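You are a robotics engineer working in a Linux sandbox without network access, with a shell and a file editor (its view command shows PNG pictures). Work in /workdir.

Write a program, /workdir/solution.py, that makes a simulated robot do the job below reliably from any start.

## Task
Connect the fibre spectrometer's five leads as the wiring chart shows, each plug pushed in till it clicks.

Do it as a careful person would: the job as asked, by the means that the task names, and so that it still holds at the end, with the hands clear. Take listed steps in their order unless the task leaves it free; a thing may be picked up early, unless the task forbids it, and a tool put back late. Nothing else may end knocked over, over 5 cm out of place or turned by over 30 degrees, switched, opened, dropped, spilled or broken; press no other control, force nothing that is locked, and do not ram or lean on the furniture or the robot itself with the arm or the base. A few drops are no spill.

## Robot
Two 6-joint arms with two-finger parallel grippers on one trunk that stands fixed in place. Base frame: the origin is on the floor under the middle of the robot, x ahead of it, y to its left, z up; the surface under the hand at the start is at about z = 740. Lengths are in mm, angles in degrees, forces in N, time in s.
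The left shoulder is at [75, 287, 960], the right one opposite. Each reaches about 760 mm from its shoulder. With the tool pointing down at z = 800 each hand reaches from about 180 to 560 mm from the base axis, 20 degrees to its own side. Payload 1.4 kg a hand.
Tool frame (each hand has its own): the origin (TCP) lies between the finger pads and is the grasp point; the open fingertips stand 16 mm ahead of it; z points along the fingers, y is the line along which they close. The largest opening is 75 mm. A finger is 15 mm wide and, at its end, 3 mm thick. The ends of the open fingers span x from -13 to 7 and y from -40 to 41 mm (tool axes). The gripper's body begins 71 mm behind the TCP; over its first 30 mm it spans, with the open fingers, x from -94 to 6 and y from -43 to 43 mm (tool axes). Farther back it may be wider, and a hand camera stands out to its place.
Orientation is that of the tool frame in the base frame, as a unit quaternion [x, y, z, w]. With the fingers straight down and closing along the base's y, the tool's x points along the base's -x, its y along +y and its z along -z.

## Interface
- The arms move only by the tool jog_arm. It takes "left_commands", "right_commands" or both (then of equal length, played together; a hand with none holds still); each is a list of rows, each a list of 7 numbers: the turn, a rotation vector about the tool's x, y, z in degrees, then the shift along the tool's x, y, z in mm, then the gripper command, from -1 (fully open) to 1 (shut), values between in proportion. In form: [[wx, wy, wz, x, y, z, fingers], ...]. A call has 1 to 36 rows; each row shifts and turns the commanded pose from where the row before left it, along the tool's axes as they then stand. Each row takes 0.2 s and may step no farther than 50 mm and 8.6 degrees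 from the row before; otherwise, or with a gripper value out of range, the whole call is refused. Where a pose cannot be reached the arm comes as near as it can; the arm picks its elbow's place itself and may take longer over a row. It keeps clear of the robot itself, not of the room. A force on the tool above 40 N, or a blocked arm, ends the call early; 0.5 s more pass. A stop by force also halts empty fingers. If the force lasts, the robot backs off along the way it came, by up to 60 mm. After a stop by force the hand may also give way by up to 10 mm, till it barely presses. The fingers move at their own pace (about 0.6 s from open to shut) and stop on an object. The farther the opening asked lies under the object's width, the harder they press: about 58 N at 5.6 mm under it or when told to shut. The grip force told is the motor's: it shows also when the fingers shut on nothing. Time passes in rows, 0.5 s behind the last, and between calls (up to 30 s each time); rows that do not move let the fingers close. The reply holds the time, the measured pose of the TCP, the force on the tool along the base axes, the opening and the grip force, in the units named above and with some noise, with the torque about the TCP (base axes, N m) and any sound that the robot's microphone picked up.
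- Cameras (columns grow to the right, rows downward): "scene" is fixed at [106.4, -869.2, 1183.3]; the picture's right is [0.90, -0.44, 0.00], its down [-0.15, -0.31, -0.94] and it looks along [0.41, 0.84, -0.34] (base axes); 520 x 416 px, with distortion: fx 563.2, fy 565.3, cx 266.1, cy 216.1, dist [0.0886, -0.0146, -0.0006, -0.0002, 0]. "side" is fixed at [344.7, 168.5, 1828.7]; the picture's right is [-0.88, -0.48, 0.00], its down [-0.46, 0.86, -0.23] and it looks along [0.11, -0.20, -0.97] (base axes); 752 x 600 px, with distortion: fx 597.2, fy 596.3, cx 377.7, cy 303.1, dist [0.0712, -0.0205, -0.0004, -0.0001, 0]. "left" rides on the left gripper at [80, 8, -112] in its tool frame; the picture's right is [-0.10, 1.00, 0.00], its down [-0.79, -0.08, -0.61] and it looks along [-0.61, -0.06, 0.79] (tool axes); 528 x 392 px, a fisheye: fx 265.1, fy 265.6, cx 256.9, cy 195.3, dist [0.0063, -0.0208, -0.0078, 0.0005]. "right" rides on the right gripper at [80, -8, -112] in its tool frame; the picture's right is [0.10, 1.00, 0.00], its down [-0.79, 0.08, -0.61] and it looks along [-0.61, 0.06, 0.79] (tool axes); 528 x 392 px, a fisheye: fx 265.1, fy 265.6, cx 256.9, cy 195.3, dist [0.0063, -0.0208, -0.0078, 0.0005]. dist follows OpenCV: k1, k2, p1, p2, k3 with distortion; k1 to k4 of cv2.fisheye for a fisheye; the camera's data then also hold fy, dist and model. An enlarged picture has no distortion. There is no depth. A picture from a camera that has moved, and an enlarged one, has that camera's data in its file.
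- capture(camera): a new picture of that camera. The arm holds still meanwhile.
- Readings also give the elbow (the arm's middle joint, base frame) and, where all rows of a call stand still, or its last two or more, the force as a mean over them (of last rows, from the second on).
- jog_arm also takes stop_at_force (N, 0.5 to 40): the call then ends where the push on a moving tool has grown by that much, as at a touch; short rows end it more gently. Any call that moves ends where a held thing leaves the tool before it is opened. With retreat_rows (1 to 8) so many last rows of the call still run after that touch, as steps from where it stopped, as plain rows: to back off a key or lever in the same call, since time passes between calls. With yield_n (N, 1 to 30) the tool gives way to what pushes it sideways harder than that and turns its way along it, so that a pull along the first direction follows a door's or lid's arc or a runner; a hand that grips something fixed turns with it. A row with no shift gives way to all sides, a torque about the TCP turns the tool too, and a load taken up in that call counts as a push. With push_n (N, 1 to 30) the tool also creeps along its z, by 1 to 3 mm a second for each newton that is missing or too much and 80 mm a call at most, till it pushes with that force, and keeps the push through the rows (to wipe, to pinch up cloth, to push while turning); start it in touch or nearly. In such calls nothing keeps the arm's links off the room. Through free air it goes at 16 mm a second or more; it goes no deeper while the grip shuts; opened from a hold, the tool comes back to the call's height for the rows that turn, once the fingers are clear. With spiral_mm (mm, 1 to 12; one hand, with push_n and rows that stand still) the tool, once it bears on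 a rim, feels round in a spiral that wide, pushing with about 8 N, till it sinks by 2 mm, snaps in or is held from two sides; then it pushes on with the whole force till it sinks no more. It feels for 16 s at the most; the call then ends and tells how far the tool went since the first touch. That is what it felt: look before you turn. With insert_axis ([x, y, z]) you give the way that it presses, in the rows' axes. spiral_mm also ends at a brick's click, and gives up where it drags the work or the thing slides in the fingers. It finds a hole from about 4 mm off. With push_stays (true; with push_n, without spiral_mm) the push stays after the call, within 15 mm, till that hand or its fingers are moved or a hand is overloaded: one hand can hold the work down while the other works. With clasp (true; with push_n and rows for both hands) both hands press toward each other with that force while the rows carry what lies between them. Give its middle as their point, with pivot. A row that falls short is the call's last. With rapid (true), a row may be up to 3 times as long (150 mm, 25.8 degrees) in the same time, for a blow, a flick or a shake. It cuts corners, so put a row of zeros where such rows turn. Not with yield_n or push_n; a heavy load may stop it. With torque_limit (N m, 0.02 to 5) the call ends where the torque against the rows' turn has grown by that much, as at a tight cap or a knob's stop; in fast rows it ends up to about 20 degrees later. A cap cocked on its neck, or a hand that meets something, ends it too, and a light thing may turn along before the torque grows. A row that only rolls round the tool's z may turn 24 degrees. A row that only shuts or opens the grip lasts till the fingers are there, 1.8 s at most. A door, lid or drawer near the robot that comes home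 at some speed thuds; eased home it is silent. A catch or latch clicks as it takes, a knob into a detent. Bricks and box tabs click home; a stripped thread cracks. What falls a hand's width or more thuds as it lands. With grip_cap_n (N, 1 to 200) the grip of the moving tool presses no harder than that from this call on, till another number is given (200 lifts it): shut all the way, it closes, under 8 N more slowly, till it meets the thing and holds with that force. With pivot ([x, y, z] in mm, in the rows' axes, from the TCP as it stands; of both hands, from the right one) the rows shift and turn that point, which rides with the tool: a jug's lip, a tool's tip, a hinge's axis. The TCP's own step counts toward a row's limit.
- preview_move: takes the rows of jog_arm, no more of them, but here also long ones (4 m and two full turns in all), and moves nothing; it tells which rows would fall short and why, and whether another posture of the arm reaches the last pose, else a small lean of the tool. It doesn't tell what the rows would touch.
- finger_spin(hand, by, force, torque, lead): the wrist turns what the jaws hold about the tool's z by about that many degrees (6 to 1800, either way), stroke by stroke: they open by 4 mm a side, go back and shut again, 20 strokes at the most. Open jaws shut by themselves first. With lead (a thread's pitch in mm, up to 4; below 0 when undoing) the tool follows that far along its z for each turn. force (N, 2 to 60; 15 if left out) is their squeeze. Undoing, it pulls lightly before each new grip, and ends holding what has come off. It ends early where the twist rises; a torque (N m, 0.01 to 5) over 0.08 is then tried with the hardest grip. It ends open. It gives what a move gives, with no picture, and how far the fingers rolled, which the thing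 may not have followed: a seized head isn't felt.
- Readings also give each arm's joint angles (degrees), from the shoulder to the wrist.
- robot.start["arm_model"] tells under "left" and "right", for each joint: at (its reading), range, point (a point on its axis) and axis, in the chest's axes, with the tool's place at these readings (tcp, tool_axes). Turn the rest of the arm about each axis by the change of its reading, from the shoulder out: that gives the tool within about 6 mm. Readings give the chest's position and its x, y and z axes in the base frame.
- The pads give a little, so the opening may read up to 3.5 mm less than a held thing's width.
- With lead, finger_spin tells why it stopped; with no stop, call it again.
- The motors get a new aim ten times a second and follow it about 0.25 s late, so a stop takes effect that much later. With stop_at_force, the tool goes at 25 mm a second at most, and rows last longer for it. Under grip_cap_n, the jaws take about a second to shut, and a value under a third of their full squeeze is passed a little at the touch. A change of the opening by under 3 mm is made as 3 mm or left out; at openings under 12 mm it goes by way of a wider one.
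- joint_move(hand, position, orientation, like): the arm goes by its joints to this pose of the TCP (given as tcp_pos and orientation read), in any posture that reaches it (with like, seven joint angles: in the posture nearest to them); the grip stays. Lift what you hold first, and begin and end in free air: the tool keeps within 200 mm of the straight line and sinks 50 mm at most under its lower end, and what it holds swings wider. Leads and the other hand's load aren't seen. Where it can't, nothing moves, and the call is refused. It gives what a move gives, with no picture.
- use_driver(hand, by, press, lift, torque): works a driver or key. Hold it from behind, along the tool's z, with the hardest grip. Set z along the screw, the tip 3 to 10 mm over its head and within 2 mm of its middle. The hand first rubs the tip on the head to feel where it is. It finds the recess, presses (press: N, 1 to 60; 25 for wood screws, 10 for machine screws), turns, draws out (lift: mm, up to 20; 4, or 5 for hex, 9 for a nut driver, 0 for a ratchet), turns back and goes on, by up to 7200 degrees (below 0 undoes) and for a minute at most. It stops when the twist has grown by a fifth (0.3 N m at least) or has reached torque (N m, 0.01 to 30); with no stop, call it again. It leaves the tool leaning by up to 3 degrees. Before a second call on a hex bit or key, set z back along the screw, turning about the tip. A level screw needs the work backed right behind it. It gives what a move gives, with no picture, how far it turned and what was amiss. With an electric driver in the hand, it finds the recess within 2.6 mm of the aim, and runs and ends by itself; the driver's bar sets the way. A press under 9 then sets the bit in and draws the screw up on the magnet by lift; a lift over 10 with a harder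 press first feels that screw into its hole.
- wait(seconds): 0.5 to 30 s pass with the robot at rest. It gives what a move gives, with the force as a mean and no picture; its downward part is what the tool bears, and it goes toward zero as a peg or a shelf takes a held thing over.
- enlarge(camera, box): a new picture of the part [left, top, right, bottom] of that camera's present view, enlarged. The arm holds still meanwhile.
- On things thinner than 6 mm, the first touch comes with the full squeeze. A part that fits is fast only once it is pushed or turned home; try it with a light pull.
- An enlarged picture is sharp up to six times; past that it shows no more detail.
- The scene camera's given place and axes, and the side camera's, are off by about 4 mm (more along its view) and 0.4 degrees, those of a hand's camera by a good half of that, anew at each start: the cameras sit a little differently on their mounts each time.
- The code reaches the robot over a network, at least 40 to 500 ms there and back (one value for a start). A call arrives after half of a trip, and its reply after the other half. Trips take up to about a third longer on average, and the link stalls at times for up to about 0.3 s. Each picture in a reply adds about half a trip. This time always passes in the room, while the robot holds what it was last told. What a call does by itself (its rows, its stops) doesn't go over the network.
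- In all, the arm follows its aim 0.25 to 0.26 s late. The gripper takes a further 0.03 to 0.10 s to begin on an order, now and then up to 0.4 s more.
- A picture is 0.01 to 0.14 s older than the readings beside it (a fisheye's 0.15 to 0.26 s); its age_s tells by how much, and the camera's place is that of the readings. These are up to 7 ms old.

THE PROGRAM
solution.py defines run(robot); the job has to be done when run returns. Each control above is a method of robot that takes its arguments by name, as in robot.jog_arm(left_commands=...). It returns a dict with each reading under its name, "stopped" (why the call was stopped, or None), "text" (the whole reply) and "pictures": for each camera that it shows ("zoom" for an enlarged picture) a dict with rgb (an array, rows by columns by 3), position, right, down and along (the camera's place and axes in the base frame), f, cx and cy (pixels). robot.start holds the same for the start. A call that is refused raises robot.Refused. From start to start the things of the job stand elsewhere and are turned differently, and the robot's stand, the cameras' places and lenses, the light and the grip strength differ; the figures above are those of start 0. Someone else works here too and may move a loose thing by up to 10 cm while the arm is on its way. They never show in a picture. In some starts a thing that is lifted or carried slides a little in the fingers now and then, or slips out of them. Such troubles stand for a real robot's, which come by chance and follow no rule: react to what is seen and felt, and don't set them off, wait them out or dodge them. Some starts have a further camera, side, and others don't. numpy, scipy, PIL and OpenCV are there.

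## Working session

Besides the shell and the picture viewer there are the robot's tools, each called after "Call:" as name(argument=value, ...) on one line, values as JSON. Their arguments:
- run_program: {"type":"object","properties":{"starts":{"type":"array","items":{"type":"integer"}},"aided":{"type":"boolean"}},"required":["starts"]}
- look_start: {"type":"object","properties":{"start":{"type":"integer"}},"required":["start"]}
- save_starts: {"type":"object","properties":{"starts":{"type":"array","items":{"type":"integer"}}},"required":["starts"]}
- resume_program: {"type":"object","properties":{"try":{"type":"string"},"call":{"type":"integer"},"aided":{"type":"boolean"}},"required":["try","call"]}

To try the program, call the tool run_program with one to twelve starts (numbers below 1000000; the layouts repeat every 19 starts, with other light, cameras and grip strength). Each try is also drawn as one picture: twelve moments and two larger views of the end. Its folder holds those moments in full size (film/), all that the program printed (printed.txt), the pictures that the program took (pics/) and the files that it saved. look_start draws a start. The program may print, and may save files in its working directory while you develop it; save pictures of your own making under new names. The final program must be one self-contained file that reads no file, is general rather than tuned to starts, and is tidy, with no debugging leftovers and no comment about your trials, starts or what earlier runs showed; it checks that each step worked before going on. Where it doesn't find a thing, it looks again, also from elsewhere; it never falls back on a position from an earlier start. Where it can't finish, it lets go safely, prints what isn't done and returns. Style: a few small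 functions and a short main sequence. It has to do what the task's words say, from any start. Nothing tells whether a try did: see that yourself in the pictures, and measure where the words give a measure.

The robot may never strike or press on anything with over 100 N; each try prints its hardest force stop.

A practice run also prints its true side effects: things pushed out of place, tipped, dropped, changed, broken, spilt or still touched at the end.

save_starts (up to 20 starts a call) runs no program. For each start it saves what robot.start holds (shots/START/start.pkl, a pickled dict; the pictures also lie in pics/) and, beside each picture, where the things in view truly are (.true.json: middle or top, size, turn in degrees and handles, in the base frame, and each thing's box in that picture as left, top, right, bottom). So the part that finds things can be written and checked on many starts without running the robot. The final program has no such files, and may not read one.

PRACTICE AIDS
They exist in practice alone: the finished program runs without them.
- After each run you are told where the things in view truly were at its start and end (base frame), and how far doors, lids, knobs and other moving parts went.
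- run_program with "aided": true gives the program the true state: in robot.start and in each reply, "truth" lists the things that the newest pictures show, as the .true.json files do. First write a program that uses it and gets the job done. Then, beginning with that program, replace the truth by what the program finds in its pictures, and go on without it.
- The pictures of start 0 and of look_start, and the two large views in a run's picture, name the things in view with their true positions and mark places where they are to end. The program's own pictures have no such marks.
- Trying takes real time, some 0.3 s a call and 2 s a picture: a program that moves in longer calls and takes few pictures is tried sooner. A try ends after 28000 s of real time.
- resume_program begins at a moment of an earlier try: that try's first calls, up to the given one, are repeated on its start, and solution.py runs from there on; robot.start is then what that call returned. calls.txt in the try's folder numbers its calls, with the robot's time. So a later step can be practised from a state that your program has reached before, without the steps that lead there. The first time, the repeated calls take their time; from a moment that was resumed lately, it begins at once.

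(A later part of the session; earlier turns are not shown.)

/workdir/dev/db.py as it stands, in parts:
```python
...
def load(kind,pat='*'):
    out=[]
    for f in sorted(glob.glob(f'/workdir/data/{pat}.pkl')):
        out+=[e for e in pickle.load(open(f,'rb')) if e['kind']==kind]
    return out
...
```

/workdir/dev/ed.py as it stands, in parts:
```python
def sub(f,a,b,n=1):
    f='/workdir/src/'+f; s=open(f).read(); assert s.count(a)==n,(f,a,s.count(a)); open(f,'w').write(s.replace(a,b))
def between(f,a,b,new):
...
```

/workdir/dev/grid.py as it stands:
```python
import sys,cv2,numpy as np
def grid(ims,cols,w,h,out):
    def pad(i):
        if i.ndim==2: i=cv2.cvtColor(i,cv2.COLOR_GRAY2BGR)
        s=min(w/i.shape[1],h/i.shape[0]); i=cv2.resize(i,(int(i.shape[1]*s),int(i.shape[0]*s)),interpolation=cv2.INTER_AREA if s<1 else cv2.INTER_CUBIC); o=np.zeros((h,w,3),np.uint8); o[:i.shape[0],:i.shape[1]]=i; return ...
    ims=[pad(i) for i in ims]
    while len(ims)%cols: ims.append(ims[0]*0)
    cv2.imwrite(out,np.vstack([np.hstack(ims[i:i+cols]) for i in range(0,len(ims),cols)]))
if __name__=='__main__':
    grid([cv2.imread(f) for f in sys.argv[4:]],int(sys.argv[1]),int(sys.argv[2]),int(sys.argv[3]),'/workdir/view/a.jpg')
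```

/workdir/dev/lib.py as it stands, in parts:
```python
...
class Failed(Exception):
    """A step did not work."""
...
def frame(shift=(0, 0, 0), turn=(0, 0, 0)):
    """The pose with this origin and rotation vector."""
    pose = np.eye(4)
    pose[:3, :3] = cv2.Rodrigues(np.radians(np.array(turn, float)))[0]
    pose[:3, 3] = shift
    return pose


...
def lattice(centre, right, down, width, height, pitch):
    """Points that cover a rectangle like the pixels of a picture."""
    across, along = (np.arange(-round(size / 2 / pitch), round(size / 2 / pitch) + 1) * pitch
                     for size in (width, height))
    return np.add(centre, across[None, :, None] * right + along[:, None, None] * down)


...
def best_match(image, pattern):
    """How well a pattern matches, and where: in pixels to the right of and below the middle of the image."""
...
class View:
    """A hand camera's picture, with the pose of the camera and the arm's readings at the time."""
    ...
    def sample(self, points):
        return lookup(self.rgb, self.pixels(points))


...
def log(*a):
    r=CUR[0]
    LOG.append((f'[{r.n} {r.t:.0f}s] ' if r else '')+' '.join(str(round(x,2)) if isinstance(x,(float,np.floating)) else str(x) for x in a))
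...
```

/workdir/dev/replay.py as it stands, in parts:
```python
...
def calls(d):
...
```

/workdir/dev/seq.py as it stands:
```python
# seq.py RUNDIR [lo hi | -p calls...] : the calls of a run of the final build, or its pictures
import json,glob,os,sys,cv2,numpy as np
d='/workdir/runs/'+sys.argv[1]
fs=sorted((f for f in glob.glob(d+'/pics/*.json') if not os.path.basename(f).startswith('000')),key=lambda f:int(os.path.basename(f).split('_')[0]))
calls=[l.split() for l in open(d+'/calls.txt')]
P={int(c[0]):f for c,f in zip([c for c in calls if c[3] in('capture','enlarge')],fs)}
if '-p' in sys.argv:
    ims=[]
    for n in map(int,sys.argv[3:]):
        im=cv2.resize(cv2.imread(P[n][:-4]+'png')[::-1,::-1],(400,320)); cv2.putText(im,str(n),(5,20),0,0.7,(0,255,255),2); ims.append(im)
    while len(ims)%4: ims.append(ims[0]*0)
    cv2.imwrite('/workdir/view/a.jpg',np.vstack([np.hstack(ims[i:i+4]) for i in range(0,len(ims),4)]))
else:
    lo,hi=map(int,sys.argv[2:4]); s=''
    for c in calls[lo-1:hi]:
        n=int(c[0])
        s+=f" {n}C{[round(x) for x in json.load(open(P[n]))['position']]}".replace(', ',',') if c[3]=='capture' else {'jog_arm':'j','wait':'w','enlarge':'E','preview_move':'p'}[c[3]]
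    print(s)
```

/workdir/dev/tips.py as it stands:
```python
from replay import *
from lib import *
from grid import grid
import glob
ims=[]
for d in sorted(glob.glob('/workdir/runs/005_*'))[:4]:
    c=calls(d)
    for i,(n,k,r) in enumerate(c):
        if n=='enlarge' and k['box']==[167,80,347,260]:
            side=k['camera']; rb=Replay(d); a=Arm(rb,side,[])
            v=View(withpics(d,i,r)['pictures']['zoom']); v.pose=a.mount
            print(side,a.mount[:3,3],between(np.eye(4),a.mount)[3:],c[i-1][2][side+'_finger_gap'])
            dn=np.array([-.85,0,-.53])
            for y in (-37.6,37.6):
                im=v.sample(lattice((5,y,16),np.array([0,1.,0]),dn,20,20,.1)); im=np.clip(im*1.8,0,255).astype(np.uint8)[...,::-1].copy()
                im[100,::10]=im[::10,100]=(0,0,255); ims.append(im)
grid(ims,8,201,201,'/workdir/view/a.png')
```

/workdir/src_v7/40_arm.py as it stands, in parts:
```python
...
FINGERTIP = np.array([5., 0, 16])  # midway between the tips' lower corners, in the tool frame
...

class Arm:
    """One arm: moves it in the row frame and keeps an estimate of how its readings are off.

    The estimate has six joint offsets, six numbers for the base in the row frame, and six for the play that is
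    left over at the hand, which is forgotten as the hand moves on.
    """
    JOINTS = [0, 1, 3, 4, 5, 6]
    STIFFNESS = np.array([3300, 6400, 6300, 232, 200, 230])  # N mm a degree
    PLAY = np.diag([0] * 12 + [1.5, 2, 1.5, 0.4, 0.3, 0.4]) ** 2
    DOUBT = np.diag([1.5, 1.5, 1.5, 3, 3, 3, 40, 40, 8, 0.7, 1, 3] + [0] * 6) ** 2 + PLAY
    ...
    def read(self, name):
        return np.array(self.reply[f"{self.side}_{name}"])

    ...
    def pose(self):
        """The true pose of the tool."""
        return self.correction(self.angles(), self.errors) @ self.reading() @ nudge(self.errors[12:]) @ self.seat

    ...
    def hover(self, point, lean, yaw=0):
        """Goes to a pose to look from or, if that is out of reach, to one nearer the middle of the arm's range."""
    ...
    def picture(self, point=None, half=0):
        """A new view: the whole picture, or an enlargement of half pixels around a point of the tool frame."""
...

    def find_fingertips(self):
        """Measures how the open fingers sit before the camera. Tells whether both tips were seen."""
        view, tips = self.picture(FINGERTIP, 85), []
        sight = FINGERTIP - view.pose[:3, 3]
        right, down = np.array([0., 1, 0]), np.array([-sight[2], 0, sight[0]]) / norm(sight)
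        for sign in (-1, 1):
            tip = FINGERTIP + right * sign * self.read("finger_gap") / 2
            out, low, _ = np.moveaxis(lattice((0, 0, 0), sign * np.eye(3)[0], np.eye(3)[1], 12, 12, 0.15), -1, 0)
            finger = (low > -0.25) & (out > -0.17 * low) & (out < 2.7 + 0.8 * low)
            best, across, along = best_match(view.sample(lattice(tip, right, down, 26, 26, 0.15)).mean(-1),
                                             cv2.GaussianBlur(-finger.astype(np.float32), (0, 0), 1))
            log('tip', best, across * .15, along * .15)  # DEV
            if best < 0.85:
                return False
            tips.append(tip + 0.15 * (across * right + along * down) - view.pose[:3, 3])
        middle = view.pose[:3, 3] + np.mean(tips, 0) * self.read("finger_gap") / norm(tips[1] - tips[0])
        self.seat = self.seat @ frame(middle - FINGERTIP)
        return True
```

Call:
run_program(starts=[162,163,164,165,166,167,168,174,175,177,178,196], aided=false)

```text
start 162: the program ran to its end; ended at 50 s after 48 calls; force stops 0; side effects: none; picture: runs/038_start162/film.png
truly, at the start (base frame, mm): power lead middle [395.0, 266.0, 743.0]; black plug middle [458.0, 376.0, 746.0], turned -52.0 degrees; black plug middle [517.0, 301.0, 746.0], turned -52.0 degrees; fibre lead middle [341.0, 192.0, 743.0]; orange plug middle [443.0, 271.0, 746.0], turned -74.0 degrees; orange plug middle [469.0, 179.0, 746.0], turned -74.0 degrees; shutter lead middle [420.0, 80.0, 743.0]; green plug middle [549.0, 84.0, 746.0], turned -110.0 degrees; green plug middle [517.0, -6.0, 746.0], turned -110.0 degrees; fibre lead middle [393.0, -53.0, 743.0]; blue plug middle [519.0, -83.0, 746.0], turned -125.0 degrees; blue plug middle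 [464.0, -162.0, 746.0], turned -125.0 degrees; data lead middle [312.0, -291.0, 743.0]; red plug middle [424.0, -232.0, 746.0], turned -84.0 degrees; red plug middle [433.0, -327.0, 746.0], turned -84.0 degrees
truly, at the end (base frame, mm): power lead middle [395.0, 266.0, 743.0]; black plug middle [458.0, 376.0, 746.0], turned -52.0 degrees; black plug middle [517.0, 301.0, 746.0], turned -52.0 degrees; fibre lead middle [341.0, 192.0, 743.0]; orange plug middle [443.0, 271.0, 746.0], turned -74.0 degrees; orange plug middle [469.0, 179.0, 746.0], turned -74.0 degrees; shutter lead middle [420.0, 80.0, 743.0]; green plug middle [549.0, 84.0, 746.0], turned -110.0 degrees; green plug middle [517.0, -6.0, 746.0], turned -110.0 degrees; fibre lead middle [393.0, -53.0, 743.0]; blue plug middle [519.0, -83.0, 746.0], turned -125.0 degrees; blue plug middle [464.0, -162.0, 746.0], turned -125.0 degrees; data lead middle [312.0, -291.0, 743.0]; red plug middle [424.0, -232.0, 746.0], turned -84.0 degrees; red plug middle [433.0, -327.0, 746.0], turned -84.0 degrees
Stopped: the left fingertips were not seen.
Not done: the black plug is not in power unit OUT.
Not done: the black plug is not in light source POWER.
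Not done: the orange plug is not in light source LIGHT.
Not done: the orange plug is not in sample sphere IN.
Not done: the green plug is not in light source SHUTTER.
Not done: the green plug is not in spectrometer SYNC.
Not done: the blue plug is not in sample sphere OUT.
Not done: the blue plug is not in spectrometer FIBRE.
Not done: the red plug is not in spectrometer DATA.
Not done: the red plug is not in mini computer DATA.
0 of 10 plugs are in.

start 163: the program ran to its end; ended at 1185 s after 1249 calls; force stops 0; side effects: none; picture: runs/038_start163/film.png
truly, at the start (base frame, mm): power lead middle [322.0, 303.0, 743.0]; black plug middle [384.0, 414.0, 746.0], turned -51.0 degrees; black plug middle [444.0, 339.0, 746.0], turned -51.0 degrees; fibre lead middle [283.0, 133.0, 743.0]; orange plug middle [409.0, 104.0, 746.0], turned -125.0 degrees; orange plug middle [354.0, 25.0, 746.0], turned -125.0 degrees; shutter lead middle [239.0, -71.0, 743.0]; green plug middle [361.0, -28.0, 746.0], turned -92.0 degrees; green plug middle [357.0, -124.0, 746.0], turned -92.0 degrees; fibre lead middle [292.0, -118.0, 743.0]; blue plug middle [416.0, -82.0, 746.0], turned -96.0 degrees; blue plug middle [407.0, -177.0, 746.0], turned -96.0 degrees; data lead middle [339.0, -426.0, 743.0]; red plug middle [421.0, -329.0, 746.0], turned -62.0 degrees; red plug middle [465.0, -414.0, 746.0], turned -62.0 degrees
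truly, at the end (base frame, mm): power lead middle [376.0, 288.0, 759.0]; black plug middle [491.0, 345.0, 780.0], turned -90.0 degrees; black plug middle [491.0, 240.0, 780.0], turned -90.0 degrees; fibre lead middle [377.0, 107.0, 757.0]; orange plug middle [493.0, 185.0, 780.0], turned -90.0 degrees; orange plug middle [493.0, 35.0, 780.0], turned -90.0 degrees; shutter lead middle [387.0, 10.0, 759.0]; green plug middle [492.0, 130.0, 780.0], turned -90.0 degrees; green plug middle [492.0, -115.0, 780.0], turned -91.0 degrees; fibre lead middle [379.0, -101.0, 756.0]; blue plug middle [493.0, -19.0, 780.0], turned -90.0 degrees; blue plug middle [493.0, -170.0, 780.0], turned -90.0 degrees; data lead middle [376.0, -277.0, 758.0]; red plug middle [490.0, -225.0, 780.0], turned -90.0 degrees; red plug middle [490.0, -335.0, 780.0], turned -90.0 degrees
Trying again: the right arm could not finish a move.
Trying again: the right arm could not finish a move.
Trying again: the right arm could not finish a move.
Trying again: the right arm could not finish a move.
10 of 10 plugs are in.

start 164: the program ran to its end; ended at 736 s after 677 calls; force stops 0; side effects: none; picture: runs/038_start164/film.png
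truly, at the start (base frame, mm): power lead middle [331.0, 383.0, 743.0]; black plug middle [419.0, 473.0, 746.0], turned -64.0 degrees; black plug middle [459.0, 386.0, 746.0], turned -70.0 degrees; fibre lead middle [358.0, 285.0, 743.0]; orange plug middle [486.0, 297.0, 746.0], turned -101.0 degrees; orange plug middle [460.0, 206.0, 746.0], turned -106.0 degrees; shutter lead middle [351.0, 99.0, 743.0]; green plug middle [473.0, 142.0, 746.0], turned -92.0 degrees; green plug middle [469.0, 46.0, 746.0], turned -92.0 degrees; fibre lead middle [350.0, -39.0, 743.0]; blue plug middle [479.0, -45.0, 746.0], turned -114.0 degrees; blue plug middle [440.0, -132.0, 746.0], turned -114.0 degrees; data lead middle [404.0, -229.0, 743.0]; red plug middle [529.0, -210.0, 746.0], turned -103.0 degrees; red plug middle [507.0, -303.0, 746.0], turned -103.0 degrees
truly, at the end (base frame, mm): power lead middle [433.0, 363.0, 757.0]; black plug middle [541.0, 445.0, 780.0], turned -90.0 degrees; black plug middle [541.0, 340.0, 780.0], turned -90.0 degrees; fibre lead middle [430.0, 222.0, 756.0]; orange plug middle [543.0, 285.0, 780.0], turned -90.0 degrees; orange plug middle [543.0, 135.0, 780.0], turned -90.0 degrees; shutter lead middle [438.0, 110.0, 756.0]; green plug middle [542.0, 230.0, 780.0], turned -90.0 degrees; green plug middle [542.0, -15.0, 780.0], turned -90.0 degrees; fibre lead middle [427.0, 9.0, 758.0]; blue plug middle [543.0, 81.0, 780.0], turned -90.0 degrees; blue plug middle [543.0, -70.0, 780.0], turned -90.0 degrees; data lead middle [426.0, -176.0, 758.0]; red plug middle [540.0, -125.0, 780.0], turned -90.0 degrees; red plug middle [540.0, -235.0, 780.0], turned -90.0 degrees
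10 of 10 plugs are in.

start 165: the program ran to its end; ended at 847 s after 677 calls; force stops 0; side effects: none; picture: runs/038_start165/film.png
truly, at the start (base frame, mm): power lead middle [290.0, 398.0, 743.0]; black plug middle [417.0, 384.0, 746.0], turned -118.0 degrees; black plug middle [371.0, 300.0, 746.0], turned -118.0 degrees; fibre lead middle [331.0, 201.0, 743.0]; orange plug middle [459.0, 224.0, 746.0], turned -102.0 degrees; orange plug middle [439.0, 130.0, 746.0], turned -102.0 degrees; shutter lead middle [308.0, -34.0, 743.0]; green plug middle [406.0, 49.0, 746.0], turned -72.0 degrees; green plug middle [436.0, -42.0, 746.0], turned -72.0 degrees; fibre lead middle [336.0, -173.0, 743.0]; blue plug middle [462.0, -144.0, 746.0], turned -99.0 degrees; blue plug middle [448.0, -239.0, 746.0], turned -99.0 degrees; data lead middle [333.0, -317.0, 743.0]; red plug middle [457.0, -292.0, 746.0], turned -101.0 degrees; red plug middle [439.0, -386.0, 746.0], turned -101.0 degrees
truly, at the end (base frame, mm): power lead middle [375.0, 239.0, 759.0]; black plug middle [491.0, 295.0, 780.0], turned -90.0 degrees; black plug middle [491.0, 190.0, 780.0], turned -90.0 degrees; fibre lead middle [377.0, 58.0, 758.0]; orange plug middle [493.0, 135.0, 780.0], turned -90.0 degrees; orange plug middle [493.0, -15.0, 780.0], turned -90.0 degrees; shutter lead middle [387.0, -40.0, 758.0]; green plug middle [492.0, 80.0, 780.0], turned -89.0 degrees; green plug middle [492.0, -165.0, 780.0], turned -90.0 degrees; fibre lead middle [377.0, -142.0, 757.0]; blue plug middle [493.0, -69.0, 780.0], turned -90.0 degrees; blue plug middle [493.0, -220.0, 780.0], turned -90.0 degrees; data lead middle [376.0, -326.0, 758.0]; red plug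 middle [490.0, -275.0, 780.0], turned -90.0 degrees; red plug middle [490.0, -385.0, 780.0], turned -90.0 degrees
10 of 10 plugs are in.

start 166: the program ran to its end; ended at 1020 s after 773 calls; force stops 0; side effects: none; picture: runs/038_start166/film.png
truly, at the start (base frame, mm): power lead middle [381.0, 499.0, 743.0]; black plug middle [508.0, 496.0, 746.0], turned -113.0 degrees; black plug middle [470.0, 408.0, 746.0], turned -113.0 degrees; fibre lead middle [351.0, 212.0, 743.0]; orange plug middle [475.0, 248.0, 746.0], turned -95.0 degrees; orange plug middle [466.0, 153.0, 746.0], turned -95.0 degrees; shutter lead middle [291.0, 33.0, 743.0]; green plug middle [383.0, 126.0, 746.0], turned -67.0 degrees; green plug middle [419.0, 35.0, 746.0], turned -66.0 degrees; fibre lead middle [337.0, -73.0, 743.0]; blue plug middle [446.0, -6.0, 746.0], turned -83.0 degrees; blue plug middle [464.0, -101.0, 746.0], turned -82.0 degrees; data lead middle [339.0, -237.0, 743.0]; red plug middle [458.0, -192.0, 746.0], turned -92.0 degrees; red plug middle [455.0, -288.0, 746.0], turned -92.0 degrees
truly, at the end (base frame, mm): power lead middle [375.0, 341.0, 758.0]; black plug middle [491.0, 395.0, 780.0], turned -90.0 degrees; black plug middle [491.0, 290.0, 780.0], turned -90.0 degrees; fibre lead middle [377.0, 159.0, 758.0]; orange plug middle [493.0, 235.0, 780.0], turned -90.0 degrees; orange plug middle [493.0, 85.0, 780.0], turned -90.0 degrees; shutter lead middle [389.0, 61.0, 756.0]; green plug middle [492.0, 180.0, 780.0], turned -89.0 degrees; green plug middle [492.0, -65.0, 780.0], turned -90.0 degrees; fibre lead middle [380.0, -31.0, 757.0]; blue plug middle [493.0, 31.0, 780.0], turned -90.0 degrees; blue plug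 middle [493.0, -120.0, 780.0], turned -90.0 degrees; data lead middle [376.0, -235.0, 758.0]; red plug middle [490.0, -175.0, 780.0], turned -90.0 degrees; red plug middle [490.0, -285.0, 780.0], turned -90.0 degrees
10 of 10 plugs are in.

start 167: the program ran to its end; ended at 931 s after 1139 calls; force stops 0; side effects: none; picture: runs/038_start167/film.png
truly, at the start (base frame, mm): power lead middle [294.0, 145.0, 743.0]; black plug middle [414.0, 187.0, 746.0], turned -93.0 degrees; black plug middle [409.0, 92.0, 746.0], turned -93.0 degrees; fibre lead middle [286.0, -31.0, 743.0]; orange plug middle [385.0, 52.0, 746.0], turned -72.0 degrees; orange plug middle [415.0, -40.0, 746.0], turned -72.0 degrees; shutter lead middle [258.0, -105.0, 744.0]; green plug middle [345.0, -14.0, 746.0], turned -65.0 degrees; green plug middle [389.0, -98.0, 746.0], turned -66.0 degrees; fibre lead middle [308.0, -200.0, 743.0]; blue plug middle [427.0, -155.0, 746.0], turned -88.0 degrees; blue plug middle [429.0, -251.0, 746.0], turned -89.0 degrees; data lead middle [265.0, -386.0, 743.0]; red plug middle [392.0, -375.0, 746.0], turned -107.0 degrees; red plug middle [363.0, -467.0, 746.0], turned -107.0 degrees
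truly, at the end (base frame, mm): power lead middle [325.0, 196.0, 758.0]; black plug middle [441.0, 245.0, 780.0], turned -90.0 degrees; black plug middle [441.0, 140.0, 780.0], turned -90.0 degrees; fibre lead middle [330.0, 9.0, 754.0]; orange plug middle [443.0, 85.0, 780.0], turned -90.0 degrees; orange plug middle [443.0, -65.0, 780.0], turned -90.0 degrees; shutter lead middle [361.0, -81.0, 765.0]; green plug middle [442.0, 30.0, 780.0], turned -89.0 degrees; green plug middle [442.0, -214.0, 780.0], turned -92.0 degrees; fibre lead middle [327.0, -191.0, 758.0]; blue plug middle [443.0, -119.0, 780.0], turned -90.0 degrees; blue plug middle [443.0, -270.0, 780.0], turned -90.0 degrees; data lead middle [326.0, -385.0, 758.0]; red plug middle [440.0, -325.0, 780.0], turned -90.0 degrees; red plug middle [440.0, -435.0, 780.0], turned -90.0 degrees
Trying again: the blue plug has slipped.
10 of 10 plugs are in.

start 168: the program ran to its end; ended at 843 s after 703 calls; force stops 0; side effects: none; picture: runs/038_start168/film.png
truly, at the start (base frame, mm): power lead middle [263.0, 419.0, 741.0]; black plug middle [389.0, 434.0, 746.0], turned -106.0 degrees; black plug middle [363.0, 341.0, 746.0], turned -106.0 degrees; fibre lead middle [283.0, 254.0, 742.0]; orange plug middle [410.0, 280.0, 746.0], turned -100.0 degrees; orange plug middle [393.0, 185.0, 746.0], turned -100.0 degrees; shutter lead middle [314.0, 25.0, 743.0]; green plug middle [444.0, 7.0, 746.0], turned -120.0 degrees; green plug middle [392.0, -76.0, 746.0], turned -116.0 degrees; fibre lead middle [372.0, -69.0, 743.0]; blue plug middle [501.0, -62.0, 746.0], turned -109.0 degrees; blue plug middle [471.0, -153.0, 746.0], turned -109.0 degrees; data lead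 middle [394.0, -337.0, 743.0]; red plug middle [494.0, -259.0, 746.0], turned -74.0 degrees; red plug middle [520.0, -351.0, 746.0], turned -74.0 degrees
truly, at the end (base frame, mm): power lead middle [426.0, 338.0, 759.0]; black plug middle [541.0, 395.0, 780.0], turned -89.0 degrees; black plug middle [541.0, 290.0, 780.0], turned -90.0 degrees; fibre lead middle [427.0, 157.0, 757.0]; orange plug middle [543.0, 235.0, 780.0], turned -90.0 degrees; orange plug middle [543.0, 85.0, 780.0], turned -90.0 degrees; shutter lead middle [437.0, 59.0, 759.0]; green plug middle [542.0, 180.0, 780.0], turned -90.0 degrees; green plug middle [542.0, -65.0, 780.0], turned -90.0 degrees; fibre lead middle [429.0, -35.0, 756.0]; blue plug middle [543.0, 31.0, 780.0], turned -90.0 degrees; blue plug middle [543.0, -120.0, 780.0], turned -90.0 degrees; data lead middle [426.0, -227.0, 758.0]; red plug middle [540.0, -175.0, 780.0], turned -90.0 degrees; red plug middle [540.0, -285.0, 780.0], turned -90.0 degrees
10 of 10 plugs are in.

start 174: the program ran to its end; ended at 1015 s after 756 calls; force stops 0; side effects: none; picture: runs/038_start174/film.png
truly, at the start (base frame, mm): power lead middle [280.0, 371.0, 742.0]; black plug middle [375.0, 455.0, 746.0], turned -72.0 degrees; black plug middle [406.0, 364.0, 746.0], turned -73.0 degrees; fibre lead middle [257.0, 262.0, 741.0]; orange plug middle [387.0, 262.0, 746.0], turned -108.0 degrees; orange plug middle [350.0, 175.0, 746.0], turned -112.0 degrees; shutter lead middle [325.0, -3.0, 743.0]; green plug middle [412.0, 92.0, 746.0], turned -65.0 degrees; green plug middle [453.0, 5.0, 746.0], turned -65.0 degrees; fibre lead middle [324.0, -84.0, 743.0]; blue plug middle [453.0, -72.0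, 747.0], turned -105.0 degrees; blue plug middle [425.0, -164.0, 746.0], turned -106.0 degrees; data lead middle [412.0, -231.0, 743.0]; red plug middle [537.0, -214.0, 746.0], turned -105.0 degrees; red plug middle [513.0, -307.0, 746.0], turned -105.0 degrees
truly, at the end (base frame, mm): power lead middle [426.0, 338.0, 757.0]; black plug middle [541.0, 395.0, 780.0], turned -90.0 degrees; black plug middle [541.0, 290.0, 780.0], turned -90.0 degrees; fibre lead middle [427.0, 157.0, 758.0]; orange plug middle [543.0, 235.0, 780.0], turned -90.0 degrees; orange plug middle [543.0, 85.0, 780.0], turned -90.0 degrees; shutter lead middle [437.0, 55.0, 758.0]; green plug middle [542.0, 180.0, 780.0], turned -90.0 degrees; green plug middle [542.0, -65.0, 780.0], turned -90.0 degrees; fibre lead middle [428.0, -49.0, 757.0]; blue plug middle [543.0, 31.0, 780.0], turned -90.0 degrees; blue plug middle [543.0, -120.0, 780.0], turned -90.0 degrees; data lead middle [426.0, -226.0, 758.0]; red plug middle [540.0, -175.0, 780.0], turned -90.0 degrees; red plug middle [540.0, -285.0, 780.0], turned -90.0 degrees
10 of 10 plugs are in.

start 175: the program ran to its end; ended at 1147 s after 741 calls; force stops 0; side effects: none; picture: runs/038_start175/film.png
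truly, at the start (base frame, mm): power lead middle [368.0, 423.0, 743.0]; black plug middle [493.0, 401.0, 746.0], turned -122.0 degrees; black plug middle [442.0, 320.0, 746.0], turned -122.0 degrees; fibre lead middle [317.0, 106.0, 743.0]; orange plug middle [446.0, 130.0, 746.0], turned -101.0 degrees; orange plug middle [422.0, 35.0, 746.0], turned -100.0 degrees; shutter lead middle [372.0, 56.0, 743.0]; green plug middle [495.0, 91.0, 746.0], turned -95.0 degrees; green plug middle [486.0, -4.0, 746.0], turned -95.0 degrees; fibre lead middle [416.0, -80.0, 743.0]; blue plug middle [544.0, -66.0, 746.0], turned -106.0 degrees; blue plug middle [519.0, -159.0, 746.0], turned -106.0 degrees; data lead middle [404.0, -287.0, 743.0]; red plug middle [526.0, -252.0, 746.0], turned -97.0 degrees; red plug middle [515.0, -348.0, 746.0], turned -97.0 degrees
truly, at the end (base frame, mm): power lead middle [425.0, 289.0, 758.0]; black plug middle [541.0, 345.0, 780.0], turned -90.0 degrees; black plug middle [541.0, 240.0, 780.0], turned -90.0 degrees; fibre lead middle [427.0, 112.0, 758.0]; orange plug middle [543.0, 185.0, 780.0], turned -90.0 degrees; orange plug middle [543.0, 35.0, 780.0], turned -90.0 degrees; shutter lead middle [438.0, 5.0, 757.0]; green plug middle [542.0, 130.0, 780.0], turned -90.0 degrees; green plug middle [542.0, -115.0, 780.0], turned -90.0 degrees; fibre lead middle [428.0, -97.0, 756.0]; blue plug middle [543.0, -19.0, 780.0], turned -90.0 degrees; blue plug middle [543.0, -170.0, 780.0], turned -90.0 degrees; data lead middle [426.0, -284.0, 758.0]; red plug middle [540.0, -225.0, 780.0], turned -90.0 degrees; red plug middle [540.0, -335.0, 780.0], turned -90.0 degrees
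10 of 10 plugs are in.

start 177: the program ran to its end; ended at 1029 s after 852 calls; force stops 0; side effects: none; picture: runs/038_start177/film.png
truly, at the start (base frame, mm): power lead middle [229.0, 479.0, 742.0]; black plug middle [356.0, 492.0, 746.0], turned -106.0 degrees; black plug middle [329.0, 400.0, 746.0], turned -106.0 degrees; fibre lead middle [257.0, 263.0, 743.0]; orange plug middle [379.0, 305.0, 746.0], turned -93.0 degrees; orange plug middle [374.0, 209.0, 746.0], turned -93.0 degrees; shutter lead middle [306.0, 62.0, 743.0]; green plug middle [405.0, 146.0, 746.0], turned -72.0 degrees; green plug middle [435.0, 54.0, 746.0], turned -72.0 degrees; fibre lead middle [329.0, -106.0, 743.0]; blue plug middle [425.0, -19.0, 746.0], turned -69.0 degrees; blue plug middle [459.0, -108.0, 746.0], turned -69.0 degrees; data lead middle [373.0, -348.0, 743.0]; red plug middle [452.0, -249.0, 746.0], turned -61.0 degrees; red plug middle [499.0, -333.0, 746.0], turned -61.0 degrees
truly, at the end (base frame, mm): power lead middle [375.0, 388.0, 759.0]; black plug middle [491.0, 445.0, 780.0], turned -90.0 degrees; black plug middle [491.0, 340.0, 780.0], turned -90.0 degrees; fibre lead middle [377.0, 207.0, 758.0]; orange plug middle [493.0, 285.0, 780.0], turned -90.0 degrees; orange plug middle [493.0, 135.0, 780.0], turned -90.0 degrees; shutter lead middle [388.0, 110.0, 757.0]; green plug middle [492.0, 230.0, 780.0], turned -89.0 degrees; green plug middle [492.0, -15.0, 780.0], turned -90.0 degrees; fibre lead middle [377.0, 8.0, 758.0]; blue plug middle [493.0, 81.0, 780.0], turned -90.0 degrees; blue plug middle [493.0, -70.0, 780.0], turned -90.0 degrees; data lead middle [376.0, -178.0, 758.0]; red plug middle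 [490.0, -125.0, 780.0], turned -90.0 degrees; red plug middle [490.0, -235.0, 780.0], turned -90.0 degrees
10 of 10 plugs are in.

start 178: the program ran to its end; ended at 884 s after 707 calls; force stops 0; side effects: none; picture: runs/038_start178/film.png
truly, at the start (base frame, mm): power lead middle [382.0, 413.0, 743.0]; black plug middle [505.0, 381.0, 746.0], turned -127.0 degrees; black plug middle [447.0, 304.0, 746.0], turned -127.0 degrees; fibre lead middle [285.0, 102.0, 742.0]; orange plug middle [400.0, 162.0, 746.0], turned -84.0 degrees; orange plug middle [409.0, 66.0, 746.0], turned -84.0 degrees; shutter lead middle [321.0, -26.0, 743.0]; green plug middle [449.0, -12.0, 746.0], turned -105.0 degrees; green plug middle [424.0, -104.0, 746.0], turned -105.0 degrees; fibre lead middle [413.0, -309.0, 742.0]; blue plug middle [511.0, -242.0, 746.0], turned -67.0 degrees; blue plug middle [548.0, -330.0, 746.0], turned -67.0 degrees; data lead middle [362.0, -411.0, 743.0]; red plug middle [483.0, -372.0, 746.0], turned -95.0 degrees; red plug middle [475.0, -468.0, 746.0], turned -95.0 degrees
truly, at the end (base frame, mm): power lead middle [425.0, 239.0, 759.0]; black plug middle [541.0, 295.0, 780.0], turned -90.0 degrees; black plug middle [541.0, 190.0, 780.0], turned -90.0 degrees; fibre lead middle [427.0, 64.0, 757.0]; orange plug middle [543.0, 135.0, 780.0], turned -90.0 degrees; orange plug middle [543.0, -15.0, 780.0], turned -90.0 degrees; shutter lead middle [438.0, -48.0, 758.0]; green plug middle [542.0, 80.0, 780.0], turned -90.0 degrees; green plug middle [542.0, -165.0, 780.0], turned -91.0 degrees; fibre lead middle [429.0, -128.0, 758.0]; blue plug middle [543.0, -69.0, 780.0], turned -90.0 degrees; blue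 plug middle [543.0, -220.0, 780.0], turned -90.0 degrees; data lead middle [426.0, -326.0, 758.0]; red plug middle [540.0, -275.0, 780.0], turned -90.0 degrees; red plug middle [540.0, -385.0, 780.0], turned -90.0 degrees
10 of 10 plugs are in.

start 196: the program ran to its end; ended at 926 s after 891 calls; force stops 0; side effects: none; picture: runs/038_start196/film.png
truly, at the start (base frame, mm): power lead middle [229.0, 479.0, 742.0]; black plug middle [356.0, 492.0, 746.0], turned -106.0 degrees; black plug middle [329.0, 400.0, 746.0], turned -106.0 degrees; fibre lead middle [257.0, 263.0, 743.0]; orange plug middle [379.0, 305.0, 746.0], turned -93.0 degrees; orange plug middle [374.0, 209.0, 746.0], turned -93.0 degrees; shutter lead middle [306.0, 62.0, 743.0]; green plug middle [405.0, 146.0, 746.0], turned -72.0 degrees; green plug middle [435.0, 54.0, 746.0], turned -72.0 degrees; fibre lead middle [329.0, -106.0, 743.0]; blue plug middle [425.0, -19.0, 746.0], turned -69.0 degrees; blue plug middle [459.0, -108.0, 746.0], turned -69.0 degrees; data lead middle [373.0, -348.0, 743.0]; red plug middle [452.0, -249.0, 746.0], turned -61.0 degrees; red plug middle [499.0, -333.0, 746.0], turned -61.0 degrees
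truly, at the end (base frame, mm): power lead middle [376.0, 388.0, 758.0]; black plug middle [491.0, 445.0, 780.0], turned -90.0 degrees; black plug middle [491.0, 340.0, 780.0], turned -90.0 degrees; fibre lead middle [377.0, 206.0, 758.0]; orange plug middle [493.0, 285.0, 780.0], turned -90.0 degrees; orange plug middle [493.0, 135.0, 780.0], turned -90.0 degrees; shutter lead middle [388.0, 110.0, 757.0]; green plug middle [492.0, 230.0, 780.0], turned -90.0 degrees; green plug middle [492.0, -15.0, 780.0], turned -90.0 degrees; fibre lead middle [377.0, 8.0, 758.0]; blue plug middle [493.0, 81.0, 780.0], turned -90.0 degrees; blue plug middle [493.0, -70.0, 780.0], turned -90.0 degrees; data lead middle [376.0, -178.0, 758.0]; red plug middle [490.0, -125.0, 780.0], turned -90.0 degrees; red plug middle [490.0, -235.0, 780.0], turned -90.0 degrees
10 of 10 plugs are in.
```

```bash
cd /workdir; cp solution.py dev/final_v8.py; cp -r src src_v8; python3 dev/seq.py 038_start162 28 48; sed -n 33,48p runs/038_start162/calls.txt | grep enlarge | cut -d' ' -f1 | tr '\n' ' '; python3 dev/seq.py 038_start162 -p $(sed -n 33,48p runs/038_start162/calls.txt | grep enlarge | cut -d' ' -f1 | head -4); wc -l dev/tips.py
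```

```text
w 29C[273,65,845]jw 32C[278,332,846]pjEpjEpjEpjEpjEj
35 38 41 44 47 17 dev/tips.py
```

View /workdir/view/a.jpg

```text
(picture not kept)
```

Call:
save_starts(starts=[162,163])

```text
shots/162: start.pkl, pics/000_scene.true.json, pics/000_right.true.json, pics/000_left.true.json, pics/000_side.true.json
shots/163: start.pkl, pics/000_scene.true.json, pics/000_right.true.json, pics/000_left.true.json, pics/000_side.true.json
```

```bash
cd /workdir/dev; grep -n "DEV" ../src/40_arm.py ../src/50_survey.py | cut -c1-140; cat > /tmp/e.py <<'E'
def sub(f,a,b):
    p='/workdir/src/'+f; s=open(p).read(); assert s.count(a)==1,(f,a,s.count(a)); open(p,'w').write(s.replace(a,b))
p='/workdir/src/40_arm.py'; s=open(p).read()
i=s.index('    def find_fingertips(self):'); j=s.index('        return True\n',i)+len('        return True\n')
s=s[:i]+'''    def find_fingertips(self, points):
        """Measures how the open fingers sit before the camera, at these points till each tip has shown clearly."""
        tips, gap = {}, self.read("finger_gap")
        for point in points:
            self.hover(point, 0)
            view = self.picture(FINGERTIP, 85)
            for sign in (-1, 1):
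                clearness, way = find_fingertip(view, sign * gap / 2)
                log('tip', sign, clearness, way)  # DEV
                if clearness > 0.85:
                    tips[sign] = way
            if len(tips) == 2:
                self.seat = frame(view.pose[:3, 3] + sum(tips.values()) / 2 * gap / norm(tips[1] - tips[-1]) - FINGERTIP)
                return
        raise Failed(f"the {self.side} fingertips were not seen")
'''+s[j:]
s=s.replace('''class Arm:
''','''def find_fingertip(view, aside):
    """How clearly the tip of an open finger shows in a view posed in the tool frame, and the way to it."""
    sight = FINGERTIP - view.pose[:3, 3]
    right, down = np.array([0., 1, 0]), np.array([-sight[2], 0, sight[0]]) / norm(sight)
    out, low, _ = np.moveaxis(lattice((0, 0, 0), np.sign(aside) * np.eye(3)[0], np.eye(3)[1], 12, 12, 0.15), -1, 0)
    finger = (low > -0.25) & (out > -0.17 * low) & (out < 2.7 + 0.8 * low)
    seen = view.sample(lattice(FINGERTIP + aside * right, right, down, 26, 26, 0.15))
    best, across, along = best_match(seen.mean(-1), cv2.GaussianBlur(-finger.astype(np.float32), (0, 0), 1))
    return best, sight + aside * right + 0.15 * (across * right + along * down)


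class Arm:
''')
open(p,'w').write(s)
E
python3 /tmp/e.py; grep -n -A7 "for out in (300" ../src/*.py
```

```text
../src/40_arm.py:42:        if reply.get("heard") or reply.get("stopped"): log('!!', reply.get("heard"), reply.get("stopped"))  # DEV
../src/40_arm.py:162:            log('resync', between(self.reading(), self.command))  # DEV
../src/40_arm.py:189:            log('wider', self.register(view), view.step)  # DEV
../src/40_arm.py:208:        view.step, view.spread, view.agreeing = step, spread, agreeing  # DEV
../src/40_arm.py:250:            log('tip', best, across * .15, along * .15)  # DEV
../src/50_survey.py:39:    log(arm.side, 'base', arm.base[:3, 3], arm.errors[:12], arm.seat[:3, 3], arm.white, len(arm.marks))  # DEV
../src/50_survey.py:127:                log('seen', colour, point[:2], between(np.eye(4), pose), share, err(colour, pose))  # DEV
../src/50_survey.py:139:            log('check', socket.name, between(home(socket), pose), share)  # DEV
../src/50_survey.py:30:    for out in (300, 200, 100, 0, -100):
../src/50_survey.py-31-        arm.hover((-190, middle + arm.sign * out, 190), 0)
../src/50_survey.py-32-        if arm.find_fingertips():
../src/50_survey.py-33-            break
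../src/50_survey.py-34-    else:
../src/50_survey.py-35-        raise Failed(f"the {arm.side} fingertips were not seen")
../src/50_survey.py-36-    bench = [view.sample(lattice((-30, view.pose[1, 3], 0), RIGHT, NEARER, 200, 40, 4)) for view in views]
../src/50_survey.py-37-    white = np.median(bench, (0, 1, 2))
```

```bash
cd /workdir/dev; cat > /tmp/e.py <<'E'
def sub(f,a,b):
    p='/workdir/src/'+f; s=open(p).read(); assert s.count(a)==1,(f,a,s.count(a)); open(p,'w').write(s.replace(a,b))
sub('50_survey.py','''    for out in (300, 200, 100, 0, -100):
        arm.hover((-190, middle + arm.sign * out, 190), 0)
        if arm.find_fingertips():
            break
    else:
        raise Failed(f"the {arm.side} fingertips were not seen")
''','''    arm.find_fingertips((x, middle + arm.sign * out, 190) for out in range(300, -150, -60) for x in (-190, -225))
''')
sub('40_arm.py','''                self.seat = frame(view.pose[:3, 3] + sum(tips.values()) / 2 * gap / norm(tips[1] - tips[-1]) - FINGERTIP)
''','''                way = (tips[1] + tips[-1]) / 2 * gap / norm(tips[1] - tips[-1])
                self.seat = self.seat @ frame(view.pose[:3, 3] + way - FINGERTIP)
''')
E
python3 /tmp/e.py; cd ..; python3 dev/build.py; python3 dev/lint.py; cd dev; python3 - <<'E'
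import glob,re,numpy as np,os,json,pickle,cv2
S=[];N=[]
for f in glob.glob('/workdir/runs/0[23]*/log.txt'):
    t=[float(l.split()[3]) for l in open(f) if ' tip ' in l]; S+=t; N.append(len(t))
print(np.histogram(S,[0,.6,.8,.85,.88,.9,.92,.94,.96,.98,1.01]),np.bincount(N))
# viewpoints needed for the first fix: the third call of a hover after the first capture is a look
from collections import Counter
C=Counter()
for d in sorted(glob.glob('/workdir/runs/0[23]*')):
    if not os.path.exists(d+'/calls.txt'): continue
    s=''.join({'jog_arm':'j','wait':'','enlarge':'E','preview_move':'','capture':'C'}.get(l.split()[3],'?') for l in open(d+'/calls.txt'))
    k=[len(x)//2-3 for x in re.findall(r'((?:jC){4,})EjCEjCEjCEjCjCjE',s)]
    C[tuple(k)]+=1
    if k and max(k)>1: print(d[-12:],k)
print(C)
from lib import *
d='/workdir/runs/038_start162'
fs=sorted((f for f in glob.glob(d+'/pics/*.json') if not os.path.basename(f).startswith('000')),key=lambda f:int(os.path.basename(f).split('_')[0]))
class R: start=pickle.load(open('/workdir/shots/162/start.pkl','rb'))
a=Arm(R,'left',[])
for f in fs[-5:]:
    j=json.load(open(f)); j['rgb']=cv2.imread(f[:-4]+'png')[...,::-1].copy(); v=View(j); v.pose=a.mount
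    print([(round(x[0],2),x[1]) for x in (find_fingertip(v,s*37.6) for s in (-1,1))])
E
```

```text
unused []
(array([  5,  19,  11,   8,  11,   3,   8,  45, 156,  65]), array([0.  , 0.6 , 0.8 , 0.85, 0.88, 0.9 , 0.92, 0.94, 0.96, 0.98, 1.01])) [ 4  0  0  0 43  9  8  0  6  2]
Counter({(1, 1): 101, (1,): 1})
[(0, array([-74.1 , -45.01, 127.89])), (0.95, array([-75.17,  29.29, 127.27]))]
[(0.85, array([-75.08, -46.07, 127.32])), (0.95, array([-75.18,  29.28, 127.26]))]
[(0.73, array([-75.23, -46.1 , 127.23])), (0.7, array([-75.47,  29.26, 127.09]))]
[(0.97, array([-75.07, -46.11, 127.32])), (0.69, array([-75.43,  29.39, 127.11]))]
[(0.96, array([-75.14, -46.1 , 127.28])), (0.85, array([-75.17,  29.33, 127.26]))]
```

Call:
run_program(starts=[162,163], aided=false)

```text
start 162: the program ran to its end; ended at 818 s after 725 calls; force stops 0; side effects: none; picture: runs/040_start162/film.png
truly, at the start (base frame, mm): power lead middle [395.0, 266.0, 743.0]; black plug middle [458.0, 376.0, 746.0], turned -52.0 degrees; black plug middle [517.0, 301.0, 746.0], turned -52.0 degrees; fibre lead middle [341.0, 192.0, 743.0]; orange plug middle [443.0, 271.0, 746.0], turned -74.0 degrees; orange plug middle [469.0, 179.0, 746.0], turned -74.0 degrees; shutter lead middle [420.0, 80.0, 743.0]; green plug middle [549.0, 84.0, 746.0], turned -110.0 degrees; green plug middle [517.0, -6.0, 746.0], turned -110.0 degrees; fibre lead middle [393.0, -53.0, 743.0]; blue plug middle [519.0, -83.0, 746.0], turned -125.0 degrees; blue plug middle [464.0, -162.0, 746.0], turned -125.0 degrees; data lead middle [312.0, -291.0, 743.0]; red plug middle [424.0, -232.0, 746.0], turned -84.0 degrees; red plug middle [433.0, -327.0, 746.0], turned -84.0 degrees
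truly, at the end (base frame, mm): power lead middle [426.0, 288.0, 759.0]; black plug middle [541.0, 345.0, 780.0], turned -90.0 degrees; black plug middle [541.0, 240.0, 780.0], turned -90.0 degrees; fibre lead middle [427.0, 107.0, 758.0]; orange plug middle [543.0, 185.0, 780.0], turned -90.0 degrees; orange plug middle [543.0, 35.0, 780.0], turned -90.0 degrees; shutter lead middle [438.0, 6.0, 756.0]; green plug middle [542.0, 130.0, 780.0], turned -90.0 degrees; green plug middle [542.0, -115.0, 780.0], turned -90.0 degrees; fibre lead middle [427.0, -97.0, 757.0]; blue plug middle [543.0, -19.0, 780.0], turned -90.0 degrees; blue plug middle [543.0, -170.0, 780.0], turned -90.0 degrees; data lead middle [426.0, -275.0, 758.0]; red plug middle [540.0, -225.0, 780.0], turned -90.0 degrees; red plug middle [540.0, -335.0, 780.0], turned -90.0 degrees
10 of 10 plugs are in.

start 163: the program ran to its end; ended at 922 s after 809 calls; force stops 1, the hardest at 40 N; side effects: none; picture: runs/040_start163/film.png
truly, at the start (base frame, mm): power lead middle [322.0, 303.0, 743.0]; black plug middle [384.0, 414.0, 746.0], turned -51.0 degrees; black plug middle [444.0, 339.0, 746.0], turned -51.0 degrees; fibre lead middle [283.0, 133.0, 743.0]; orange plug middle [409.0, 104.0, 746.0], turned -125.0 degrees; orange plug middle [354.0, 25.0, 746.0], turned -125.0 degrees; shutter lead middle [239.0, -71.0, 743.0]; green plug middle [361.0, -28.0, 746.0], turned -92.0 degrees; green plug middle [357.0, -124.0, 746.0], turned -92.0 degrees; fibre lead middle [292.0, -118.0, 743.0]; blue plug middle [416.0, -82.0, 746.0], turned -96.0 degrees; blue plug middle [407.0, -177.0, 746.0], turned -96.0 degrees; data lead middle [339.0, -426.0,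 743.0]; red plug middle [421.0, -329.0, 746.0], turned -62.0 degrees; red plug middle [465.0, -414.0, 746.0], turned -62.0 degrees
truly, at the end (base frame, mm): power lead middle [376.0, 288.0, 759.0]; black plug middle [491.0, 345.0, 780.0], turned -90.0 degrees; black plug middle [491.0, 240.0, 780.0], turned -90.0 degrees; fibre lead middle [377.0, 107.0, 757.0]; orange plug middle [493.0, 185.0, 780.0], turned -90.0 degrees; orange plug middle [493.0, 35.0, 780.0], turned -90.0 degrees; shutter lead middle [387.0, 10.0, 759.0]; green plug middle [492.0, 130.0, 780.0], turned -90.0 degrees; green plug middle [492.0, -115.0, 780.0], turned -90.0 degrees; fibre lead middle [378.0, -101.0, 756.0]; blue plug middle [493.0, -19.0, 780.0], turned -90.0 degrees; blue plug middle [493.0, -170.0, 780.0], turned -90.0 degrees; data lead middle [376.0, -277.0, 758.0]; red plug middle [490.0, -225.0, 780.0], turned -90.0 degrees; red plug middle [490.0, -335.0, 780.0], turned -90.0 degrees
10 of 10 plugs are in.
```

```bash
cd /workdir; grep "STEP\|FAILED\|limit" runs/040_start163/log.txt | sed 's/Socket(colour=.*name=//; s/Grip//' | cut -c1-150; grep -B12 -A3 "limit" runs/040_start163/log.txt | cut -c1-130; python3 dev/seq.py 038_start163 470 1000 | sed -E 's/p{4,}/P/g; s/( [0-9]+C\[[-0-9,]+\]j){4,}/ PUSH/g'
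```

```text
[130 150s] STEP left black [-61.91 155.08   8.43] 37.44 (lean=46, back=0, skew=0) 'light source POWER', y=55)
[181 212s] STEP left black [-121.34  229.86    6.78] 38.29 (lean=46, back=0, skew=0) 'power unit OUT', y=160)
[237 282s] STEP right red [ -82.91 -513.29    6.1 ] 27.63 (lean=46, back=0, skew=0) 'spectrometer DATA', y=-410)
[284 345s] STEP right red [ -38.04 -594.69    6.17] -8.34 (lean=46, back=0, skew=0) 'mini computer DATA', y=-520)
[346 416s] STEP left orange [-152.63 -159.26    6.12] -34.67 (lean=46, back=0, skew=0) 'sample sphere IN', y=-150)
[397 480s] STEP left orange [-97.56 -80.05   6.5 ] -34.48 (lean=46, back=0, skew=0) 'light source LIGHT', y=0)
[537 556s] STEP left green [-143.73 -213.97    3.97] -2.14 (lean=34, back=8, skew=-20) 'light source SHUTTER', y=-55)
[592 640s] STEP right blue [ -90.09 -266.39    6.36] -5.69 (lean=30, back=0, skew=0) None
[623 678s] STEP right green [-150.38 -292.37    5.88] -64.28 (lean=46, back=0, skew=20) 'spectrometer SYNC', y=-299.2)
[661 732s] !! None stopped in row 4 (right hand): the force on the tool passed its limit at 40 N (the readings are from after the stop); the commanded
[676 744s] STEP right blue [ -99.79 -361.72    6.3 ] -5.88 (lean=46, back=0, skew=0) 'spectrometer FIBRE', y=-355)
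[726 810s] STEP right blue [ -61.8  -198.14    5.83] 6.63 (lean=46, back=0, skew=0) 'sample sphere OUT', y=-205)
[627 686s] close [ 1.05 -0.11 -0.36  0.53 -0.18  0.63] 0.96 
[631 694s] grasp [-0.36  0.49 -0.65  0.26  0.02  0.07] 16.7 [-0.22 -0.25  0.04] 
[635 701s] hand [ 1.85  0.14  0.2   0.04 -0.25  0.03] 0.71 16.0 
[646 714s] F 0 [-10.9   -0.19  -1.64  -0.12   0.32  -0.17] [-2.42 -1.44  1.35] 3
[648 717s] F 3 [-10.86  -0.22  -1.61  -0.47   0.53  -0.18] [-10.51  -1.29   9.68] 13
[650 719s] F 6 [-10.84  -0.23  -1.61  -0.48   0.52  -0.15] [-15.27  -0.68  11.49] 23
[652 721s] F 9 [-10.84  -0.25  -1.61  -0.51   0.44  -0.09] [-18.41  -0.86  11.8 ] 33
[654 723s] F 12 [-10.81  -0.26  -1.56  -0.62   0.53  -0.09] [-21.75  -1.87  12.95] 43
[656 726s] F 15 [-10.77  -0.27  -1.52  -0.57   0.57  -0.11] [-23.76  -1.77  11.9 ] 52
[658 728s] F 18 [-3.63 -0.85 -0.3   0.32 -0.8  -0.93] [-14.41  -0.27  -1.44] 56
[659 730s] !! snap None
[660 730s] F 21 [ 0.5  -0.78 -0.18  0.34 -0.11 -0.99] [-20.81   0.69   0.62] 68
[661 732s] !! None stopped in row 4 (right hand): the force on the tool passed its limit at 40 N (the readings are from after the 
[667 739s] check spectrometer SYNC [ 0.04 -0.75 -0.02  0.19  0.23  0.17] 0.96
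[669 739s] plan 0 0.16 0.0
[674 744s] seen blue [-100.   -361.53] [ -85.86 -363.16    6.12    0.03    0.74   -5.88] 0.98 
Pjw 480C[229,-30,1050]EEEPjjjjw 551C[279,142,908]Epjww 557C[221,-28,1044]EEEPjpjw 581C[226,-28,1047]EEEPjjjjw 659C[281,141,907]Epjw 664C[226,-30,1044]EEEPjpjw 695C[226,-28,1048]EEEPjjjjw 780C[281,142,908]Epjw 785C[223,-27,1046]EEEPjpjw 819C[226,-28,1049]EEEPjjw 905C[187,46,808]EjjjjjjPjjjjjw 923C[282,140,910]Epjw 928C[222,-27,1049]EEEppjpjw 938C[226,-29,1049]EEEppjw 946C[224,-36,806]EjjjjjjjEjw 958C[306,128,814]jjwEjjj PUSHjjjw 982C[344,130,927]Eppjpjw 990C[225,-82,1046]EEppjw 997C[258,-59,852]Ejj
```

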